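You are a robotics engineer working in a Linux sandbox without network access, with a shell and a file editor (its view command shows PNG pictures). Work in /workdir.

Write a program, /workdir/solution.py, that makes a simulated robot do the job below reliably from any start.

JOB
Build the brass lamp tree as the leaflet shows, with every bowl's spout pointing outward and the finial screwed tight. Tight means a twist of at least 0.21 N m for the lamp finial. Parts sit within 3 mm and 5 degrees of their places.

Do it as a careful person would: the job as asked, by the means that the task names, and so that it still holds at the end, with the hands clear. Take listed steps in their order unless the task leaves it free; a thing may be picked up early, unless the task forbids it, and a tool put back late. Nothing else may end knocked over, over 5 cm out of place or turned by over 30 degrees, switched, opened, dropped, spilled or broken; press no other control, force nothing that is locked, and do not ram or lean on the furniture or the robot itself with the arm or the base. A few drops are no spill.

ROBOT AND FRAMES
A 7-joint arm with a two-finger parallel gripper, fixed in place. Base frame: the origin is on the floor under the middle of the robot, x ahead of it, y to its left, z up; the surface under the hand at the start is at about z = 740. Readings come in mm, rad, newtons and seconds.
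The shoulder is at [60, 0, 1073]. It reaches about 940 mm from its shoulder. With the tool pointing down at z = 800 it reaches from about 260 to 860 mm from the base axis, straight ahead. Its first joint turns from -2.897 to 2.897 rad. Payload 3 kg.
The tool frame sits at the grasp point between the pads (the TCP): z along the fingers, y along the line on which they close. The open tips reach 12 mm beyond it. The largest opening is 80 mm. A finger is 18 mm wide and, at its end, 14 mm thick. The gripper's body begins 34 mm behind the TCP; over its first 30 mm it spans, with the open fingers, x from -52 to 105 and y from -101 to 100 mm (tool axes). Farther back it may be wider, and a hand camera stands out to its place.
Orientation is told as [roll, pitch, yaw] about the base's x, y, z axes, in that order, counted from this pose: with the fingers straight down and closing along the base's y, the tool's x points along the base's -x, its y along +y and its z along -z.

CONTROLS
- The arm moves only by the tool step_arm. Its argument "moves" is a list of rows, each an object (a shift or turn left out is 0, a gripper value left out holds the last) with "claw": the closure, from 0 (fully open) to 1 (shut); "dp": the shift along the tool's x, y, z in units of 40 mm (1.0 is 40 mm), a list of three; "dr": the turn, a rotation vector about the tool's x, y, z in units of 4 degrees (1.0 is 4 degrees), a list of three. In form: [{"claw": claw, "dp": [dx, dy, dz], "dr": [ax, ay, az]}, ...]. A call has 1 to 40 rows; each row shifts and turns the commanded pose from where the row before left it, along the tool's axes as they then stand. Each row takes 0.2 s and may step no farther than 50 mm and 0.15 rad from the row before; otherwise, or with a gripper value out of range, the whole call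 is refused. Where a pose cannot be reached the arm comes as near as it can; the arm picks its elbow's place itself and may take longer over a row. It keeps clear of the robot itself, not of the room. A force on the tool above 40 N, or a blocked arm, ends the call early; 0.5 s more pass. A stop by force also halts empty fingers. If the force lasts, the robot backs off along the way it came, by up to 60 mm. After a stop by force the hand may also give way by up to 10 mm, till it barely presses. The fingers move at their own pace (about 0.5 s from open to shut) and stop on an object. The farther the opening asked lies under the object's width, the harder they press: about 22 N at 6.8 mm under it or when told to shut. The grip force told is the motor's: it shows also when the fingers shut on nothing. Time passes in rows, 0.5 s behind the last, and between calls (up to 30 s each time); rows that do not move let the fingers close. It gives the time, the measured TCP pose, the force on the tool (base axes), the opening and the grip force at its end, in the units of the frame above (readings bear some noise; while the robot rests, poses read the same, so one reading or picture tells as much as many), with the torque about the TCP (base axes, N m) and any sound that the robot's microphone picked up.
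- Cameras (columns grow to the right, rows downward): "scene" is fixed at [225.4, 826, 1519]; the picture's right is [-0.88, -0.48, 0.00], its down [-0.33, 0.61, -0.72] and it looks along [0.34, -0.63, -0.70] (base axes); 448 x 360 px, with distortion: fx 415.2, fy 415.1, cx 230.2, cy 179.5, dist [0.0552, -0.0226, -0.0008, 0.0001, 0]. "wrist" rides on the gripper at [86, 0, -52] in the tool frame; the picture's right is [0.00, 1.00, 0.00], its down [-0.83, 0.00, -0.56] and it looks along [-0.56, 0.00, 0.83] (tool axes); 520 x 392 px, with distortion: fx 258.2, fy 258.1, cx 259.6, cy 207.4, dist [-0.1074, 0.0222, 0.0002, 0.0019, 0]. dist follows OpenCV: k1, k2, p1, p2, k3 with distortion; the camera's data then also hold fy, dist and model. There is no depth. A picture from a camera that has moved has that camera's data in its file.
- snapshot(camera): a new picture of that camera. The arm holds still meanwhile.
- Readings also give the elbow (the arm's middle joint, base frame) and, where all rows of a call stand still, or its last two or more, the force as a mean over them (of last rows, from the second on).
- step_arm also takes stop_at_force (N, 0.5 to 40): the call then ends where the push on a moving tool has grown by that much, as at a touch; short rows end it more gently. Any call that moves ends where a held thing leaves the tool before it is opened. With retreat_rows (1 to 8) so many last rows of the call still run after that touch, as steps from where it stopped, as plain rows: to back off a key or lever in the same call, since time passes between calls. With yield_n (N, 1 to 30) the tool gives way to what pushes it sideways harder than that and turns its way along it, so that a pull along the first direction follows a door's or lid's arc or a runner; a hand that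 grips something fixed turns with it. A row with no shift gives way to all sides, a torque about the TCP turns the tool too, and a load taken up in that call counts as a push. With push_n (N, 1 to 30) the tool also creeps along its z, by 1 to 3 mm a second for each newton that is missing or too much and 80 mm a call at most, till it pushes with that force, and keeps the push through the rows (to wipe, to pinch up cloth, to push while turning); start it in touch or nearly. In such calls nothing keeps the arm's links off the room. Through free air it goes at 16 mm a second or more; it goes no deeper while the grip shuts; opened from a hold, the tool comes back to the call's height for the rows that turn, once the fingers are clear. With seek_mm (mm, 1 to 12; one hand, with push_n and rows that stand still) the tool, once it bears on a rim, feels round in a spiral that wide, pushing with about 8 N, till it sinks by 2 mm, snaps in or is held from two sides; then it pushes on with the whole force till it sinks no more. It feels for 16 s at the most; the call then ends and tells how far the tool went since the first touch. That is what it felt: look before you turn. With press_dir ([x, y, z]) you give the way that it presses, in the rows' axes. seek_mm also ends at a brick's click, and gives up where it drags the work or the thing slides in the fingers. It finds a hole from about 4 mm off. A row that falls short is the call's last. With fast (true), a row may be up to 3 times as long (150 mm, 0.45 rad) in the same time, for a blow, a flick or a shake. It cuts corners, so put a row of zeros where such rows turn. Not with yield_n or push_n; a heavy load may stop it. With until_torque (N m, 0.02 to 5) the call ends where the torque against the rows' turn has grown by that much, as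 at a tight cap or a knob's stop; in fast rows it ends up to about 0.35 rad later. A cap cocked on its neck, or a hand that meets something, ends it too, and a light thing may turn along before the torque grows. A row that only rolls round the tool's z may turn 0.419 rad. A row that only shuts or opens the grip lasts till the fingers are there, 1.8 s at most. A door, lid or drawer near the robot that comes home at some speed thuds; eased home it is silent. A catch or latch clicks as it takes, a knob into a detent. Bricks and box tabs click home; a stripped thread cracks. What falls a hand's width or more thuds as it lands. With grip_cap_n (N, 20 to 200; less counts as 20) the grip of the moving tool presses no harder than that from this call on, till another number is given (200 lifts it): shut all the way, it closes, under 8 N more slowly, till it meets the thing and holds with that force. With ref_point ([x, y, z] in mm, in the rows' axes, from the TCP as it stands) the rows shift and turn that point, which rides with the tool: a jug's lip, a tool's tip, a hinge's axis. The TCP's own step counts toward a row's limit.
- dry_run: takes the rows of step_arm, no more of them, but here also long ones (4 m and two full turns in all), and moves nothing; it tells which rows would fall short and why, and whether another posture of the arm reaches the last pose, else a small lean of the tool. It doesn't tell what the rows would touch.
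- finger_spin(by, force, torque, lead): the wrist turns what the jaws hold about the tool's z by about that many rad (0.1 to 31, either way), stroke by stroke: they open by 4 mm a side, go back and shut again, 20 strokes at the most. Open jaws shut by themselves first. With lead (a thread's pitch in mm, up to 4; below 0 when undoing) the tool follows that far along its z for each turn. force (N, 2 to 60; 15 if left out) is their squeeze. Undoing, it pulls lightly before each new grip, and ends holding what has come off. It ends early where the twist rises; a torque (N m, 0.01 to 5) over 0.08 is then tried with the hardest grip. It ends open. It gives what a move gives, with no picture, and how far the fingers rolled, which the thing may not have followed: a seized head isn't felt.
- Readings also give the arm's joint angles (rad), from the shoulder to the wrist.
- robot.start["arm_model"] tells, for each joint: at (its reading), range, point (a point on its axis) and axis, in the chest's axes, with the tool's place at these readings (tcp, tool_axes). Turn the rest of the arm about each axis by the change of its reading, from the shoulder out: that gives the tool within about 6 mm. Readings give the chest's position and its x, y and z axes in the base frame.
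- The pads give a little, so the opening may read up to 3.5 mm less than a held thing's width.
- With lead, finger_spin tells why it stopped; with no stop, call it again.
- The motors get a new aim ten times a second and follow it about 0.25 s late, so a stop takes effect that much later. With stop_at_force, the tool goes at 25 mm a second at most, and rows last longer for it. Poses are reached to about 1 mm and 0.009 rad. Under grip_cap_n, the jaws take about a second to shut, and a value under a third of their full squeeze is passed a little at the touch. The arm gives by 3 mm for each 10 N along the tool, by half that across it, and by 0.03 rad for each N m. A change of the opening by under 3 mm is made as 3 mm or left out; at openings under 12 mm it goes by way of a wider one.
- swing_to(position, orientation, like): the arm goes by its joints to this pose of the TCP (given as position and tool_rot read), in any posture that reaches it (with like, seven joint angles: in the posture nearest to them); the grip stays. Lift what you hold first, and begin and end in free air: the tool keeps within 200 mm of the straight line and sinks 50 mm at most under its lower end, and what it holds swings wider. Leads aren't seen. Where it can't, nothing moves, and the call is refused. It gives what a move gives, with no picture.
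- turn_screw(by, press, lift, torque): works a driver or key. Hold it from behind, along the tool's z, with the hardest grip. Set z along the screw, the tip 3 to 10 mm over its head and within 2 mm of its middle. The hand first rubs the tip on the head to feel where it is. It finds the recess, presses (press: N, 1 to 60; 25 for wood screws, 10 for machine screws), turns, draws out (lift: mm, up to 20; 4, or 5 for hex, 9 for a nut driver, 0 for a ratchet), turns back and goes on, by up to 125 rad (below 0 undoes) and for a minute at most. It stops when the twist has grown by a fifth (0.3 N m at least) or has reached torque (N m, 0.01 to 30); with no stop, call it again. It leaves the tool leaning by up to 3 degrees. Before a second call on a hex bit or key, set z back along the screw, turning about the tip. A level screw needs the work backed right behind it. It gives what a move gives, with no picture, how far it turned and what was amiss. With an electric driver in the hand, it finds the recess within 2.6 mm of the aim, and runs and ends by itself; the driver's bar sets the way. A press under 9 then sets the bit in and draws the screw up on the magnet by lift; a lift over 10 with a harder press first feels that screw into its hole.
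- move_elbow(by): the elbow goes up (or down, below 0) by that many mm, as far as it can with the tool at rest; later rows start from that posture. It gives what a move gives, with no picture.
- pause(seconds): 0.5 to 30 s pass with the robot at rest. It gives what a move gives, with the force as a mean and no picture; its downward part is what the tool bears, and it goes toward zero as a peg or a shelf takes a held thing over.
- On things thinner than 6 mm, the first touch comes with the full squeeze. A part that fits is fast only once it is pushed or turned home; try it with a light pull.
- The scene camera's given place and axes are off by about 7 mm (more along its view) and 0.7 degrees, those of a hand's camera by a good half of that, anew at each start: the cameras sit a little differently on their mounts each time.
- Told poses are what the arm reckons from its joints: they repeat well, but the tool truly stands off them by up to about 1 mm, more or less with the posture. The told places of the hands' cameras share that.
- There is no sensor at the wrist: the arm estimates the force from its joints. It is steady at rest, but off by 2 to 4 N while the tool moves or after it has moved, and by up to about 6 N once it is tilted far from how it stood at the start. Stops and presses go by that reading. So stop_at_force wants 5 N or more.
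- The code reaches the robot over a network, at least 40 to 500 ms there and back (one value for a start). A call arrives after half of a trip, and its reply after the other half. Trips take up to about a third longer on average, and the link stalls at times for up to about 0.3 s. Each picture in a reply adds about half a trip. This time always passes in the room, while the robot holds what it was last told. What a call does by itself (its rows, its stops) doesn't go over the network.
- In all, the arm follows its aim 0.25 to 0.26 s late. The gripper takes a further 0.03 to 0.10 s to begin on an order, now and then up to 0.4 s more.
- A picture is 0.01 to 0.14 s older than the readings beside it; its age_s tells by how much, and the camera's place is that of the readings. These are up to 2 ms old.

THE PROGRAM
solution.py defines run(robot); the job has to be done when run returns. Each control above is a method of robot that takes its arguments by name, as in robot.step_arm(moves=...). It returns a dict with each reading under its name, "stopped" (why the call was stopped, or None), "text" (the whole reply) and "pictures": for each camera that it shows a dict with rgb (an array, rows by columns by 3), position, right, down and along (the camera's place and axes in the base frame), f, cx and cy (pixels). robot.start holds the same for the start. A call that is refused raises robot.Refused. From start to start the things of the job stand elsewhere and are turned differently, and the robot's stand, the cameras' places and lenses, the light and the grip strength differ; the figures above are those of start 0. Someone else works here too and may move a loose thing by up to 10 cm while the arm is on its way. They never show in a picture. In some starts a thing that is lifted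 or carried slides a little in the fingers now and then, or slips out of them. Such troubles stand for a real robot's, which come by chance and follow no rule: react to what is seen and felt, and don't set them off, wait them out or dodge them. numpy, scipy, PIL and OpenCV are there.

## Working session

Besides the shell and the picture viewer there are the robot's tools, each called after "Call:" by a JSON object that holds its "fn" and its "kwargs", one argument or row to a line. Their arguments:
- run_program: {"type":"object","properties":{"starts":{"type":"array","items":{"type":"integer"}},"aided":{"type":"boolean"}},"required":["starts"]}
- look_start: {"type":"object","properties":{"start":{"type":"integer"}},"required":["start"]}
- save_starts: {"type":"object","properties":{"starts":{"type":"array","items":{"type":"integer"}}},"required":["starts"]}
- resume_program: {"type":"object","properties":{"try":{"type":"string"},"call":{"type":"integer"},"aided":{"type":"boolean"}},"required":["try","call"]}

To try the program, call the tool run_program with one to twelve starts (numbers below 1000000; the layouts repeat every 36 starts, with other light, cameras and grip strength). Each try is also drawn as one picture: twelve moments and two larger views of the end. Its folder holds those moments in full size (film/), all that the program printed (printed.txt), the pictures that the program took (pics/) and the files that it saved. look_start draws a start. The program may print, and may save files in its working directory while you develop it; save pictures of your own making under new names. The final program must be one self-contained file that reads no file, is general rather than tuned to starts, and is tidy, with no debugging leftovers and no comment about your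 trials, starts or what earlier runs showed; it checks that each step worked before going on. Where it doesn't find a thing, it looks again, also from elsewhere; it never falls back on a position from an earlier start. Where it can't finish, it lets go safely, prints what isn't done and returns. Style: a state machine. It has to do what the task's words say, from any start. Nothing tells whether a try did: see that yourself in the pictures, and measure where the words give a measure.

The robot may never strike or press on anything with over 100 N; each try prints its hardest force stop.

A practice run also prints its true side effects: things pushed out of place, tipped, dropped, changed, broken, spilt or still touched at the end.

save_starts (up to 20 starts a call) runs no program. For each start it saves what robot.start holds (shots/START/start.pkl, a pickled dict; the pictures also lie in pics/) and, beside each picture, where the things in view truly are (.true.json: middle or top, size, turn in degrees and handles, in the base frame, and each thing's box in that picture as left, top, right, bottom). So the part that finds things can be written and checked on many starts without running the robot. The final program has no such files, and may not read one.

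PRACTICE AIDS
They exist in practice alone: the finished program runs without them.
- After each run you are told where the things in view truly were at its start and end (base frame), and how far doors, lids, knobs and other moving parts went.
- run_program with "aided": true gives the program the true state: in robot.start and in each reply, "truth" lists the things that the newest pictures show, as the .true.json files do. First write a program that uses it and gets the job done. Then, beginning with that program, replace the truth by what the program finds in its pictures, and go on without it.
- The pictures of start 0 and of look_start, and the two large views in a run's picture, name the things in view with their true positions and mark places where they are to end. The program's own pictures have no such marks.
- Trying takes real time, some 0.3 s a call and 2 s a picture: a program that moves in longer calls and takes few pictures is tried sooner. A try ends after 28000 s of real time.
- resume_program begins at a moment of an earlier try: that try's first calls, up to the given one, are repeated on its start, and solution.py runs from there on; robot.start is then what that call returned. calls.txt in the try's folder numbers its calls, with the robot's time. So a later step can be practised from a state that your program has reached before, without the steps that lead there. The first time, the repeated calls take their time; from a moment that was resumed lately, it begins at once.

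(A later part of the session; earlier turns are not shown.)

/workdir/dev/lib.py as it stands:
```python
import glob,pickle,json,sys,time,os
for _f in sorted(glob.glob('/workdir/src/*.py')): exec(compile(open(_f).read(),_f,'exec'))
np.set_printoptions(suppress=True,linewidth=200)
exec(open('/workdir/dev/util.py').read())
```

Call:
{"fn": "run_program", "kwargs": {
  "starts": [37,49,57,58,61,63,69,70,48,54,55,62],
  "aided": true
}}

```text
start 37: the program ran to its end; ended at 154 s after 105 calls; force stops 0; side effects: none; picture: runs/014_start37/film.png
truly, at the start (base frame, mm): lamp tree foot middle [614.0, 33.0, 842.0], turned 84.0 degrees; brass lamp bowl middle [465.0, 521.0, 749.0], turned 159.0 degrees; brass lamp bowl middle [519.0, 329.0, 759.0], turned 85.0 degrees; brass lamp bowl middle [396.0, 375.0, 753.0], turned 145.0 degrees; brass lamp bowl middle [456.0, 242.0, 754.0], turned 83.0 degrees; copper lamp bowl middle [475.0, -77.0, 749.0], turned -165.0 degrees; copper lamp bowl middle [345.0, -327.0, 753.0], turned -114.0 degrees; copper lamp bowl middle [321.0, -163.0, 753.0], turned -151.0 degrees; copper lamp bowl middle [535.0, -394.0, 751.0], turned 111.0 degrees; wide lamp cross middle [715.0, 413.0, 769.0], turned -2.0 degrees; lamp stem middle [763.0, -55.0, 756.0], turned -37.0 degrees; narrow lamp cross middle [755.0, -307.0, 766.0], turned -64.0 degrees; lamp finial middle [652.0, -47.0, 752.0], turned -51.0 degrees; copper bowl board middle [604.0, -239.0, 748.0], turned -90.0 degrees; lamp tree leaflet middle [891.0, 66.0, 873.0], turned -91.0 degrees
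truly, at the end (base frame, mm): lamp tree foot middle [614.0, 33.0, 842.0], turned 84.0 degrees; brass lamp bowl middle [465.0, 521.0, 749.0], turned 159.0 degrees; brass lamp bowl middle [519.0, 329.0, 759.0], turned 85.0 degrees; brass lamp bowl middle [396.0, 375.0, 753.0], turned 145.0 degrees; brass lamp bowl middle [456.0, 242.0, 754.0], turned 83.0 degrees; copper lamp bowl middle [475.0, -77.0, 749.0], turned -165.0 degrees; copper lamp bowl middle [345.0, -327.0, 753.0], turned -114.0 degrees; copper lamp bowl middle [321.0, -163.0, 753.0], turned -151.0 degrees; wide lamp cross middle [715.0, 413.0, 769.0], turned -2.0 degrees; lamp stem middle [763.0, -55.0, 756.0], turned -37.0 degrees; narrow lamp cross middle [755.0, -307.0, 766.0], turned -64.0 degrees; lamp finial middle [652.0, -47.0, 752.0], turned -51.0 degrees; copper bowl board middle [604.0, -239.0, 748.0], turned -90.0 degrees; lamp tree leaflet middle [891.0, 66.0, 873.0], turned -91.0 degrees

start 49: the program ran to its end; ended at 126 s after 88 calls; force stops 0; side effects: none; picture: runs/014_start49/film.png
truly, at the start (base frame, mm): lamp tree foot middle [608.0, 63.0, 842.0], turned 23.0 degrees; brass lamp bowl middle [519.0, 380.0, 759.0], turned -102.0 degrees; brass lamp bowl middle [445.0, 358.0, 753.0], turned -85.0 degrees; brass lamp bowl middle [355.0, 395.0, 753.0], turned 47.0 degrees; brass lamp bowl middle [524.0, 233.0, 759.0], turned -67.0 degrees; copper lamp bowl middle [407.0, -138.0, 753.0], turned 121.0 degrees; copper lamp bowl middle [350.0, -260.0, 753.0], turned 5.0 degrees; copper lamp bowl middle [536.0, -78.0, 753.0], turned -93.0 degrees; copper lamp bowl middle [284.0, -166.0, 753.0], turned -160.0 degrees; wide lamp cross middle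 [708.0, 402.0, 769.0], turned -89.0 degrees; lamp stem middle [774.0, -144.0, 756.0], turned 92.0 degrees; narrow lamp cross middle [743.0, -287.0, 768.0], turned 100.0 degrees; lamp finial middle [593.0, -136.0, 768.0], turned -114.0 degrees; copper bowl board middle [605.0, -235.0, 748.0], turned -90.0 degrees
truly, at the end (base frame, mm): lamp tree foot middle [608.0, 63.0, 842.0], turned 23.0 degrees; brass lamp bowl middle [519.0, 380.0, 759.0], turned -102.0 degrees; brass lamp bowl middle [445.0, 358.0, 753.0], turned -85.0 degrees; brass lamp bowl middle [355.0, 395.0, 753.0], turned 47.0 degrees; brass lamp bowl middle [524.0, 233.0, 759.0], turned -67.0 degrees; copper lamp bowl middle [407.0, -138.0, 753.0], turned 121.0 degrees; copper lamp bowl middle [350.0, -260.0, 753.0], turned 5.0 degrees; copper lamp bowl middle [536.0, -78.0, 753.0], turned -93.0 degrees; copper lamp bowl middle [284.0, -166.0, 753.0], turned -160.0 degrees; wide lamp cross middle [708.0, 402.0, 769.0], turned -89.0 degrees; lamp stem middle [774.0, -144.0, 756.0], turned 92.0 degrees; narrow lamp cross middle [743.0, -287.0, 768.0], turned 100.0 degrees; lamp finial middle [593.0, -136.0, 768.0], turned -114.0 degrees; copper bowl board middle [605.0, -235.0, 748.0], turned -90.0 degrees; lamp tree leaflet middle [902.0, 23.0, 873.0], turned -90.0 degrees

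start 57: the program ran to its end; ended at 92 s after 73 calls; force stops 0; side effects: none; picture: runs/014_start57/film.png
truly, at the start (base frame, mm): lamp tree foot middle [660.0, 32.0, 842.0], turned 158.0 degrees; brass lamp bowl middle [451.0, 392.0, 753.0], turned 123.0 degrees; brass lamp bowl middle [569.0, 279.0, 759.0], turned 85.0 degrees; brass lamp bowl middle [436.0, 266.0, 753.0], turned -50.0 degrees; brass lamp bowl middle [505.0, 170.0, 749.0], turned -11.0 degrees; copper lamp bowl middle [465.0, -195.0, 753.0], turned -88.0 degrees; copper lamp bowl middle [355.0, -177.0, 753.0], turned 171.0 degrees; copper lamp bowl middle [562.0, -248.0, 759.0], turned -104.0 degrees; copper lamp bowl middle [390.0, -291.0, 753.0], turned -133.0 degrees; wide lamp cross middle [722.0, 381.0, 769.0], turned -1.0 degrees; lamp stem middle [653.0, -81.0, 756.0], turned 1.0 degrees; narrow lamp cross middle [707.0, -286.0, 768.0], turned -85.0 degrees; lamp finial middle [798.0, -168.0, 770.0], turned -34.0 degrees
truly, at the end (base frame, mm): lamp tree foot middle [660.0, 32.0, 842.0], turned 158.0 degrees; brass lamp bowl middle [451.0, 392.0, 753.0], turned 123.0 degrees; brass lamp bowl middle [569.0, 279.0, 759.0], turned 85.0 degrees; brass lamp bowl middle [436.0, 266.0, 753.0], turned -50.0 degrees; brass lamp bowl middle [505.0, 170.0, 749.0], turned -11.0 degrees; copper lamp bowl middle [465.0, -195.0, 753.0], turned -88.0 degrees; copper lamp bowl middle [355.0, -177.0, 753.0], turned 171.0 degrees; copper lamp bowl middle [562.0, -248.0, 759.0], turned -104.0 degrees; copper lamp bowl middle [390.0, -291.0, 753.0], turned -133.0 degrees; wide lamp cross middle [722.0, 381.0, 769.0], turned -1.0 degrees; lamp stem middle [653.0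, -81.0, 756.0], turned 1.0 degrees; narrow lamp cross middle [707.0, -286.0, 768.0], turned -85.0 degrees; lamp finial middle [798.0, -168.0, 770.0], turned -34.0 degrees; copper bowl board middle [655.0, -285.0, 748.0], turned -90.0 degrees

start 58: the program ran to its end; ended at 102 s after 87 calls; force stops 0; side effects: none; picture: runs/014_start58/film.png
truly, at the start (base frame, mm): lamp tree foot middle [652.0, 121.0, 842.0], turned -108.0 degrees; brass lamp bowl middle [436.0, 283.0, 753.0], turned -19.0 degrees; brass lamp bowl middle [398.0, 383.0, 753.0], turned -136.0 degrees; brass lamp bowl middle [452.0, 496.0, 753.0], turned -167.0 degrees; brass lamp bowl middle [625.0, 289.0, 759.0], turned -66.0 degrees; copper lamp bowl middle [512.0, -184.0, 753.0], turned 165.0 degrees; copper lamp bowl middle [544.0, -104.0, 750.0], turned -152.0 degrees; copper lamp bowl middle [605.0, -359.0, 748.0], turned 8.0 degrees; copper lamp bowl middle [482.0, -287.0, 753.0], turned -161.0 degrees; wide lamp cross middle [723.0, 555.0, 767.0], turned -115.0 degrees; lamp stem middle [664.0, -91.0, 781.0], turned -77.0 degrees; narrow lamp cross middle [741.0, -343.0, 763.0], turned -104.0 degrees; lamp finial middle [797.0, -8.0, 752.0], turned 88.0 degrees
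truly, at the end (base frame, mm): copper lamp bowl middle [512.0, -184.0, 753.0], turned 165.0 degrees; copper lamp bowl middle [544.0, -104.0, 750.0], turned -152.0 degrees; copper lamp bowl middle [605.0, -359.0, 748.0], turned 8.0 degrees; copper lamp bowl middle [482.0, -287.0, 753.0], turned -161.0 degrees; wide lamp cross middle [723.0, 555.0, 767.0], turned -115.0 degrees; lamp stem middle [664.0, -91.0, 781.0], turned -77.0 degrees; narrow lamp cross middle [741.0, -343.0, 763.0], turned -104.0 degrees; lamp finial middle [797.0, -8.0, 752.0], turned 88.0 degrees; copper bowl board middle [705.0, -185.0, 748.0], turned -90.0 degrees; folded teal t-shirt middle [832.0, -635.0, 771.0], turned 91.0 degrees; folded teal t-shirt middle [840.0, -626.0, 750.0], turned 89.0 degrees

start 61: the program ran to its end; ended at 125 s after 101 calls; force stops 0; side effects: none; picture: runs/014_start61/film.png
truly, at the start (base frame, mm): lamp tree foot middle [605.0, -377.0, 842.0], turned 31.0 degrees; brass lamp bowl middle [719.0, -102.0, 753.0], turned -11.0 degrees; brass lamp bowl middle [629.0, -174.0, 753.0], turned -4.0 degrees; brass lamp bowl middle [681.0, -26.0, 753.0], turned 135.0 degrees; brass lamp bowl middle [719.0, -216.0, 759.0], turned -114.0 degrees; copper lamp bowl middle [504.0, -471.0, 749.0], turned 112.0 degrees; copper lamp bowl middle [285.0, -562.0, 753.0], turned 29.0 degrees; copper lamp bowl middle [328.0, -332.0, 753.0], turned -119.0 degrees; copper lamp bowl middle [407.0, -399.0, 753.0], turned -26.0 degrees; wide lamp cross middle [884.0, -255.0, 769.0], turned -90.0 degrees; lamp stem middle [676.0, -504.0, 756.0], turned -12.0 degrees; narrow lamp cross middle [397.0, -757.0, 768.0], turned -98.0 degrees; lamp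 finial middle [606.0, -484.0, 752.0], turned -94.0 degrees
truly, at the end (base frame, mm): lamp tree foot middle [605.0, -377.0, 842.0], turned 31.0 degrees; brass lamp bowl middle [719.0, -102.0, 753.0], turned -11.0 degrees; brass lamp bowl middle [629.0, -174.0, 753.0], turned -4.0 degrees; brass lamp bowl middle [681.0, -26.0, 753.0], turned 135.0 degrees; brass lamp bowl middle [719.0, -216.0, 759.0], turned -114.0 degrees; copper lamp bowl middle [504.0, -471.0, 749.0], turned 112.0 degrees; copper lamp bowl middle [285.0, -562.0, 753.0], turned 29.0 degrees; copper lamp bowl middle [328.0, -332.0, 753.0], turned -119.0 degrees; copper lamp bowl middle [407.0, -399.0, 753.0], turned -26.0 degrees; wide lamp cross middle [884.0, -255.0, 769.0], turned -90.0 degrees; lamp stem middle [676.0, -504.0, 756.0], turned -12.0 degrees; narrow lamp cross middle [397.0, -757.0, 768.0], turned -98.0 degrees; lamp finial middle [606.0, -484.0, 752.0], turned -94.0 degrees; copper bowl board middle [438.0, -629.0, 748.0], turned -135.0 degrees; folded teal t-shirt middle [210.0, -1037.0, 771.0], turned 46.0 degrees; folded teal t-shirt middle [221.0, -1037.0, 750.0], turned 44.0 degrees

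start 63: the program ran to its end; ended at 93 s after 77 calls; force stops 0; side effects: none; picture: runs/014_start63/film.png
truly, at the start (base frame, mm): lamp tree foot middle [630.0, 108.0, 842.0], turned 169.0 degrees; brass lamp bowl middle [561.0, 452.0, 759.0], turned -104.0 degrees; brass lamp bowl middle [382.0, 267.0, 753.0], turned 74.0 degrees; brass lamp bowl middle [394.0, 446.0, 753.0], turned 15.0 degrees; brass lamp bowl middle [457.0, 301.0, 753.0], turned -172.0 degrees; copper lamp bowl middle [562.0, -77.0, 759.0], turned -82.0 degrees; copper lamp bowl middle [462.0, -284.0, 753.0], turned 4.0 degrees; copper lamp bowl middle [429.0, -52.0, 753.0], turned -72.0 degrees; copper lamp bowl middle [354.0, -152.0, 753.0], turned 142.0 degrees; wide lamp cross middle [705.0, 395.0, 769.0], turned -45.0 degrees; lamp stem middle [677.0, -1.0, 756.0], turned 3.0 degrees; narrow lamp cross middle [786.0, -258.0, 768.0], turned 171.0 degrees; lamp finial middle [765.0, 30.0, 752.0], turned -76.0 degrees; brass bowl board middle [655.0, 415.0, 748.0], turned -90.0 degrees; copper bowl board middle [655.0, -185.0, 748.0], turned -90.0 degrees
truly, at the end (base frame, mm): lamp tree foot middle [630.0, 108.0, 842.0], turned 169.0 degrees; brass lamp bowl middle [561.0, 452.0, 759.0], turned -104.0 degrees; brass lamp bowl middle [382.0, 267.0, 753.0], turned 74.0 degrees; brass lamp bowl middle [431.0, 536.0, 749.0], turned 27.0 degrees; brass lamp bowl middle [457.0, 301.0, 753.0], turned -172.0 degrees; copper lamp bowl middle [562.0, -77.0, 759.0], turned -82.0 degrees; copper lamp bowl middle [462.0, -284.0, 753.0], turned 4.0 degrees; copper lamp bowl middle [429.0, -52.0, 753.0], turned -72.0 degrees; copper lamp bowl middle [354.0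, -152.0, 753.0], turned 142.0 degrees; wide lamp cross middle [705.0, 395.0, 769.0], turned -45.0 degrees; lamp stem middle [677.0, -1.0, 756.0], turned 3.0 degrees; narrow lamp cross middle [786.0, -258.0, 768.0], turned 171.0 degrees; lamp finial middle [765.0, 30.0, 752.0], turned -76.0 degrees; copper bowl board middle [655.0, -185.0, 748.0], turned -90.0 degrees; folded teal t-shirt middle [782.0, -635.0, 771.0], turned 91.0 degrees; folded teal t-shirt middle [790.0, -626.0, 750.0], turned 89.0 degrees

start 69: the program ran to its end; ended at 93 s after 79 calls; force stops 0; side effects: none; picture: runs/014_start69/film.png
truly, at the start (base frame, mm): lamp tree foot middle [632.0, 156.0, 842.0], turned -83.0 degrees; brass lamp bowl middle [439.0, 342.0, 753.0], turned 174.0 degrees; brass lamp bowl middle [619.0, 379.0, 759.0], turned 85.0 degrees; brass lamp bowl middle [611.0, 522.0, 759.0], turned -82.0 degrees; brass lamp bowl middle [442.0, 264.0, 753.0], turned 163.0 degrees; copper lamp bowl middle [414.0, -156.0, 753.0], turned -90.0 degrees; copper lamp bowl middle [578.0, -346.0, 749.0], turned -26.0 degrees; copper lamp bowl middle [514.0, -76.0, 753.0], turned 19.0 degrees; copper lamp bowl middle [430.0, -301.0, 753.0], turned -5.0 degrees; wide lamp cross middle [755.0, 395.0, 769.0], turned -45.0 degrees; lamp stem middle [709.0, -76.0, 781.0], turned -139.0 degrees; narrow lamp cross middle [829.0, -281.0, 768.0], turned 2.0 degrees; lamp finial middle [714.0, -19.0, 754.0], turned -175.0 degrees
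truly, at the end (base frame, mm): lamp tree foot middle [632.0, 156.0, 842.0], turned -83.0 degrees; brass lamp bowl middle [439.0, 342.0, 753.0], turned 174.0 degrees; brass lamp bowl middle [619.0, 379.0, 759.0], turned 85.0 degrees; brass lamp bowl middle [611.0, 522.0, 759.0], turned -82.0 degrees; brass lamp bowl middle [442.0, 264.0, 753.0], turned 163.0 degrees; copper lamp bowl middle [414.0, -156.0, 753.0], turned -90.0 degrees; copper lamp bowl middle [578.0, -346.0, 749.0], turned -26.0 degrees; copper lamp bowl middle [514.0, -76.0, 753.0], turned 19.0 degrees; copper lamp bowl middle [430.0, -301.0, 753.0], turned -5.0 degrees; wide lamp cross middle [755.0, 395.0, 769.0], turned -45.0 degrees; lamp stem middle [709.0, -76.0, 781.0], turned -139.0 degrees; narrow lamp cross middle [829.0, -281.0, 768.0], turned 2.0 degrees; lamp finial middle [714.0, -19.0, 754.0], turned -175.0 degrees; copper bowl board middle [705.0, -185.0, 748.0], turned -90.0 degrees; folded teal t-shirt middle [832.0, -635.0, 771.0], turned 91.0 degrees; folded teal t-shirt middle [840.0, -627.0, 750.0], turned 89.0 degrees

start 70: the program ran to its end; ended at 98 s after 79 calls; force stops 0; side effects: none; picture: runs/014_start70/film.png
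truly, at the start (base frame, mm): lamp tree foot middle [535.0, 193.0, 842.0], turned 72.0 degrees; brass lamp bowl middle [363.0, 314.0, 753.0], turned 84.0 degrees; brass lamp bowl middle [376.0, 499.0, 753.0], turned -90.0 degrees; brass lamp bowl middle [511.0, 572.0, 759.0], turned -82.0 degrees; brass lamp bowl middle [511.0, 355.0, 759.0], turned -69.0 degrees; copper lamp bowl middle [514.0, 22.0, 753.0], turned -108.0 degrees; copper lamp bowl middle [415.0, -222.0, 753.0], turned 169.0 degrees; copper lamp bowl middle [408.0, 20.0, 753.0], turned 101.0 degrees; copper lamp bowl middle [373.0, -59.0, 753.0], turned 132.0 degrees; wide lamp cross middle [655.0, 445.0, 769.0], turned -45.0 degrees; lamp stem middle [579.0, 71.0, 756.0], turned 175.0 degrees; narrow lamp cross middle [645.0, -247.0, 768.0], turned -86.0 degrees; lamp finial middle [740.0, 91.0, 754.0], turned -91.0 degrees
truly, at the end (base frame, mm): lamp tree foot middle [535.0, 193.0, 842.0], turned 72.0 degrees; brass lamp bowl middle [363.0, 314.0, 753.0], turned 84.0 degrees; copper lamp bowl middle [514.0, 22.0, 753.0], turned -108.0 degrees; copper lamp bowl middle [415.0, -222.0, 753.0], turned 169.0 degrees; copper lamp bowl middle [408.0, 20.0, 753.0], turned 101.0 degrees; copper lamp bowl middle [373.0, -59.0, 753.0], turned 132.0 degrees; wide lamp cross middle [655.0, 445.0, 769.0], turned -45.0 degrees; lamp stem middle [579.0, 71.0, 756.0], turned 175.0 degrees; narrow lamp cross middle [645.0, -247.0, 768.0], turned -86.0 degrees; lamp finial middle [740.0, 91.0, 754.0], turned -91.0 degrees; copper bowl board middle [605.0, -135.0, 748.0], turned -90.0 degrees; folded teal t-shirt middle [732.0, -585.0, 771.0], turned 91.0 degrees; folded teal t-shirt middle [740.0, -577.0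, 750.0], turned 89.0 degrees

start 48: the program ran to its end; ended at 106 s after 82 calls; force stops 0; side effects: none; picture: runs/014_start48/film.png
truly, at the start (base frame, mm): lamp tree foot middle [604.0, 94.0, 842.0], turned 101.0 degrees; brass lamp bowl middle [566.0, 427.0, 759.0], turned -104.0 degrees; brass lamp bowl middle [464.0, 495.0, 753.0], turned -56.0 degrees; brass lamp bowl middle [404.0, 372.0, 753.0], turned 104.0 degrees; brass lamp bowl middle [438.0, 278.0, 753.0], turned 118.0 degrees; copper lamp bowl middle [428.0, -138.0, 753.0], turned 86.0 degrees; copper lamp bowl middle [562.0, -344.0, 759.0], turned -69.0 degrees; copper lamp bowl middle [443.0, -220.0, 753.0], turned -10.0 degrees; copper lamp bowl middle [430.0, -265.0, 753.0], turned 168.0 degrees; wide lamp cross middle [738.0, 471.0, 769.0], turned -100.0 degrees; lamp stem middle [777.0, -70.0, 765.0], turned -53.0 degrees; narrow lamp cross middle [713.0, -347.0, 768.0], turned -74.0 degrees; lamp finial middle [638.0, -72.0, 754.0], turned -175.0 degrees
truly, at the end (base frame, mm): brass lamp bowl middle [566.0, 427.0, 759.0], turned -104.0 degrees; copper lamp bowl middle [428.0, -138.0, 753.0], turned 86.0 degrees; copper lamp bowl middle [562.0, -344.0, 759.0], turned -69.0 degrees; copper lamp bowl middle [443.0, -220.0, 753.0], turned -10.0 degrees; copper lamp bowl middle [430.0, -265.0, 753.0], turned 168.0 degrees; wide lamp cross middle [738.0, 471.0, 769.0], turned -100.0 degrees; lamp stem middle [802.0, -16.0, 765.0], turned -52.0 degrees; narrow lamp cross middle [713.0, -347.0, 768.0], turned -74.0 degrees; lamp finial middle [638.0, -72.0, 754.0], turned -175.0 degrees; copper bowl board middle [655.0, -235.0, 748.0], turned -90.0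 degrees; folded teal t-shirt middle [782.0, -685.0, 771.0], turned 91.0 degrees; folded teal t-shirt middle [790.0, -676.0, 750.0], turned 89.0 degrees

start 54: the program ran to its end; ended at 138 s after 83 calls; force stops 0; side effects: none; picture: runs/014_start54/film.png
truly, at the start (base frame, mm): lamp tree foot middle [745.0, 106.0, 842.0], turned -30.0 degrees; brass lamp bowl middle [619.0, 412.0, 759.0], turned -103.0 degrees; brass lamp bowl middle [482.0, 322.0, 753.0], turned -176.0 degrees; brass lamp bowl middle [441.0, 422.0, 753.0], turned 148.0 degrees; brass lamp bowl middle [621.0, 266.0, 759.0], turned -68.0 degrees; copper lamp bowl middle [627.0, -134.0, 759.0], turned -85.0 degrees; copper lamp bowl middle [470.0, -346.0, 753.0], turned 90.0 degrees; copper lamp bowl middle [513.0, -106.0, 753.0], turned 110.0 degrees; copper lamp bowl middle [511.0, -272.0, 753.0], turned -155.0 degrees; wide lamp cross middle [811.0, 434.0, 769.0], turned -59.0 degrees; lamp stem middle [714.0, -87.0, 765.0], turned -131.0 degrees; narrow lamp cross middle [858.0, -342.0, 766.0], turned -97.0 degrees; lamp finial middle [814.0, -47.0, 754.0], turned -71.0 degrees; copper bowl board middle [714.0, -247.0, 748.0], turned -93.0 degrees
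truly, at the end (base frame, mm): lamp tree foot middle [745.0, 106.0, 842.0], turned -30.0 degrees; brass lamp bowl middle [619.0, 412.0, 759.0], turned -103.0 degrees; brass lamp bowl middle [482.0, 322.0, 753.0], turned -176.0 degrees; brass lamp bowl middle [441.0, 422.0, 753.0], turned 148.0 degrees; brass lamp bowl middle [621.0, 266.0, 759.0], turned -68.0 degrees; copper lamp bowl middle [627.0, -134.0, 759.0], turned -85.0 degrees; copper lamp bowl middle [470.0, -346.0, 753.0], turned 90.0 degrees; copper lamp bowl middle [513.0, -106.0, 753.0], turned 110.0 degrees; copper lamp bowl middle [511.0, -272.0, 753.0], turned -155.0 degrees; wide lamp cross middle [811.0, 434.0, 769.0], turned -59.0 degrees; lamp stem middle [714.0, -87.0, 765.0], turned -131.0 degrees; narrow lamp cross middle [858.0, -342.0, 766.0], turned -97.0 degrees; lamp finial middle [814.0, -47.0, 754.0], turned -71.0 degrees; copper bowl board middle [714.0, -247.0, 748.0], turned -93.0 degrees; folded teal t-shirt middle [832.0, -685.0, 771.0], turned 91.0 degrees; folded teal t-shirt middle [840.0, -676.0, 750.0], turned 89.0 degrees

start 55: the program ran to its end; ended at 115 s after 91 calls; force stops 0; side effects: none; picture: runs/014_start55/film.png
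truly, at the start (base frame, mm): lamp tree foot middle [755.0, 87.0, 842.0], turned 110.0 degrees; brass lamp bowl middle [627.0, 405.0, 759.0], turned -103.0 degrees; brass lamp bowl middle [571.0, 277.0, 749.0], turned -30.0 degrees; brass lamp bowl middle [529.0, 504.0, 753.0], turned -75.0 degrees; brass lamp bowl middle [420.0, 281.0, 753.0], turned 139.0 degrees; copper lamp bowl middle [636.0, -92.0, 753.0], turned -31.0 degrees; copper lamp bowl middle [462.0, -312.0, 753.0], turned 66.0 degrees; copper lamp bowl middle [468.0, -128.0, 753.0], turned -123.0 degrees; copper lamp bowl middle [511.0, -216.0, 753.0], turned 68.0 degrees; wide lamp cross middle [831.0, 421.0, 769.0], turned -6.0 degrees; lamp stem middle [755.0, -153.0, 781.0], turned 13.0 degrees; narrow lamp cross middle [690.0, -354.0, 768.0], turned -69.0 degrees; lamp finial middle [798.0, -38.0, 752.0], turned -48.0 degrees; copper bowl board middle [714.0, -245.0, 748.0], turned -87.0 degrees
truly, at the end (base frame, mm): lamp tree foot middle [755.0, 87.0, 842.0], turned 110.0 degrees; brass lamp bowl middle [627.0, 405.0, 759.0], turned -103.0 degrees; brass lamp bowl middle [571.0, 277.0, 749.0], turned -30.0 degrees; brass lamp bowl middle [529.0, 504.0, 753.0], turned -75.0 degrees; brass lamp bowl middle [420.0, 281.0, 753.0], turned 139.0 degrees; copper lamp bowl middle [636.0, -92.0, 753.0], turned -31.0 degrees; copper lamp bowl middle [462.0, -312.0, 753.0], turned 66.0 degrees; copper lamp bowl middle [468.0, -128.0, 753.0], turned -123.0 degrees; copper lamp bowl middle [511.0, -216.0, 753.0], turned 68.0 degrees; wide lamp cross middle [831.0, 421.0, 769.0], turned -6.0 degrees; lamp stem middle [755.0, -153.0, 781.0], turned 13.0 degrees; narrow lamp cross middle [690.0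, -354.0, 768.0], turned -69.0 degrees; lamp finial middle [798.0, -38.0, 752.0], turned -48.0 degrees; copper bowl board middle [714.0, -245.0, 748.0], turned -87.0 degrees; folded teal t-shirt middle [832.0, -685.0, 771.0], turned 91.0 degrees; folded teal t-shirt middle [840.0, -677.0, 750.0], turned 89.0 degrees

start 62: the program ran to its end; ended at 108 s after 77 calls; force stops 0; side effects: none; picture: runs/014_start62/film.png
truly, at the start (base frame, mm): lamp tree foot middle [740.0, 38.0, 842.0], turned 70.0 degrees; brass lamp bowl middle [498.0, 370.0, 753.0], turned 87.0 degrees; brass lamp bowl middle [486.0, 166.0, 753.0], turned 89.0 degrees; brass lamp bowl middle [611.0, 422.0, 759.0], turned -82.0 degrees; brass lamp bowl middle [484.0, 238.0, 753.0], turned 24.0 degrees; copper lamp bowl middle [495.0, -275.0, 753.0], turned 67.0 degrees; copper lamp bowl middle [630.0, -404.0, 759.0], turned -67.0 degrees; copper lamp bowl middle [453.0, -136.0, 753.0], turned -117.0 degrees; copper lamp bowl middle [500.0, -379.0, 753.0], turned -167.0 degrees; wide lamp cross middle [755.0, 295.0, 769.0], turned -45.0 degrees; lamp stem middle [664.0, -99.0, 765.0], turned 153.0 degrees; narrow lamp cross middle [851.0, -355.0, 768.0], turned 49.0 degrees; lamp finial middle [818.0, -186.0, 768.0], turned -148.0 degrees
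truly, at the end (base frame, mm): lamp tree foot middle [740.0, 38.0, 842.0], turned 70.0 degrees; brass lamp bowl middle [498.0, 370.0, 753.0], turned 87.0 degrees; brass lamp bowl middle [486.0, 166.0, 753.0], turned 89.0 degrees; brass lamp bowl middle [611.0, 422.0, 759.0], turned -82.0 degrees; brass lamp bowl middle [484.0, 238.0, 753.0], turned 24.0 degrees; copper lamp bowl middle [630.0, -404.0, 759.0], turned -67.0 degrees; copper lamp bowl middle [453.0, -136.0, 753.0], turned -117.0 degrees; wide lamp cross middle [755.0, 295.0, 769.0], turned -45.0 degrees; narrow lamp cross middle [851.0, -355.0, 768.0], turned 49.0 degrees; brass bowl board middle [705.0, 315.0, 748.0], turned -90.0 degrees; lamp tree leaflet middle [1006.0, 43.0, 873.0], turned -87.0 degrees
```

```bash
cd /workdir/runs; tail -qn1 014*/log.txt | tr '\n' ' '; grep -c "TROUBLE\|STOP" 014*/log.txt | tr '\n' ' '; cd /workdir
```

```text
real 160.36588287353516 real 110.35779118537903 real 129.1920804977417 real 151.69778728485107 real 139.3824737071991 real 106.30600619316101 real 127.62463307380676 real 137.7632818222046 real 119.87348651885986 real 117.49721574783325 real 110.69431781768799 real 114.88898134231567 014_start37/log.txt:0 014_start48/log.txt:0 014_start49/log.txt:0 014_start54/log.txt:0 014_start55/log.txt:0 014_start57/log.txt:0 014_start58/log.txt:0 014_start61/log.txt:0 014_start62/log.txt:0 014_start63/log.txt:0 014_start69/log.txt:0 014_start70/log.txt:0 
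```

```bash
cd /workdir; ls; ls src dev; wc -l src/* dev/*
```

```text
dev
pics
runs
shots
solution.py
src
start0
tab.py
tab2.py
v
dev:
ba.py
core0.py
e1.py
e2.py
e3.py
e4.py
e5.py
f1.pkl
f1.py
f2.pkl
f2.py
f3.py
f4.py
f5.py
kin.py
lib.py
lp.py
m1.py
mk.sh
mont.py
s1.py
s2.py
s3.py
s4.py
s5.py
state_38.pkl
t1.py
t10.py
t11.py
t12.py
t13.py
t2.py
t3.py
t4.py
t5.py
t6.py
t7.py
util.py
x1.py
x2.py
x3.py
x3b.py
x4.py
xc.py
xh.py
xlib.py

src:
00_head.py
10_geometry.py
20_shapes.py
25_kinds.py
30_vision.py
50_arm.py
60_room.py
65_scene.py
70_travel.py
    10 src/00_head.py
    75 src/10_geometry.py
   128 src/20_shapes.py
    70 src/25_kinds.py
   187 src/30_vision.py
   131 src/50_arm.py
   111 src/60_room.py
    66 src/65_scene.py
   153 src/70_travel.py
    19 dev/ba.py
   129 dev/core0.py
    13 dev/e1.py
    18 dev/e2.py
    22 dev/e3.py
    10 dev/e4.py
    41 dev/e5.py
     3 dev/f1.pkl
    25 dev/f1.py
     2 dev/f2.pkl
    44 dev/f2.py
    28 dev/f3.py
    39 dev/f4.py
    27 dev/f5.py
    11 dev/kin.py
     4 dev/lib.py
     5 dev/lp.py
    10 dev/m1.py
     3 dev/mk.sh
    14 dev/mont.py
     6 dev/s1.py
    22 dev/s2.py
    14 dev/s3.py
    28 dev/s4.py
     7 dev/s5.py
     0 dev/state_38.pkl
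     6 dev/t1.py
    10 dev/t10.py
     6 dev/t11.py
    16 dev/t12.py
     7 dev/t13.py
    16 dev/t2.py
    42 dev/t3.py
     9 dev/t4.py
    23 dev/t5.py
    11 dev/t6.py
    12 dev/t7.py
    24 dev/util.py
    32 dev/x1.py
    53 dev/x2.py
    43 dev/x3.py
    11 dev/x3b.py
    22 dev/x4.py
    32 dev/xc.py
    61 dev/xh.py
    91 dev/xlib.py
  2002 total
```

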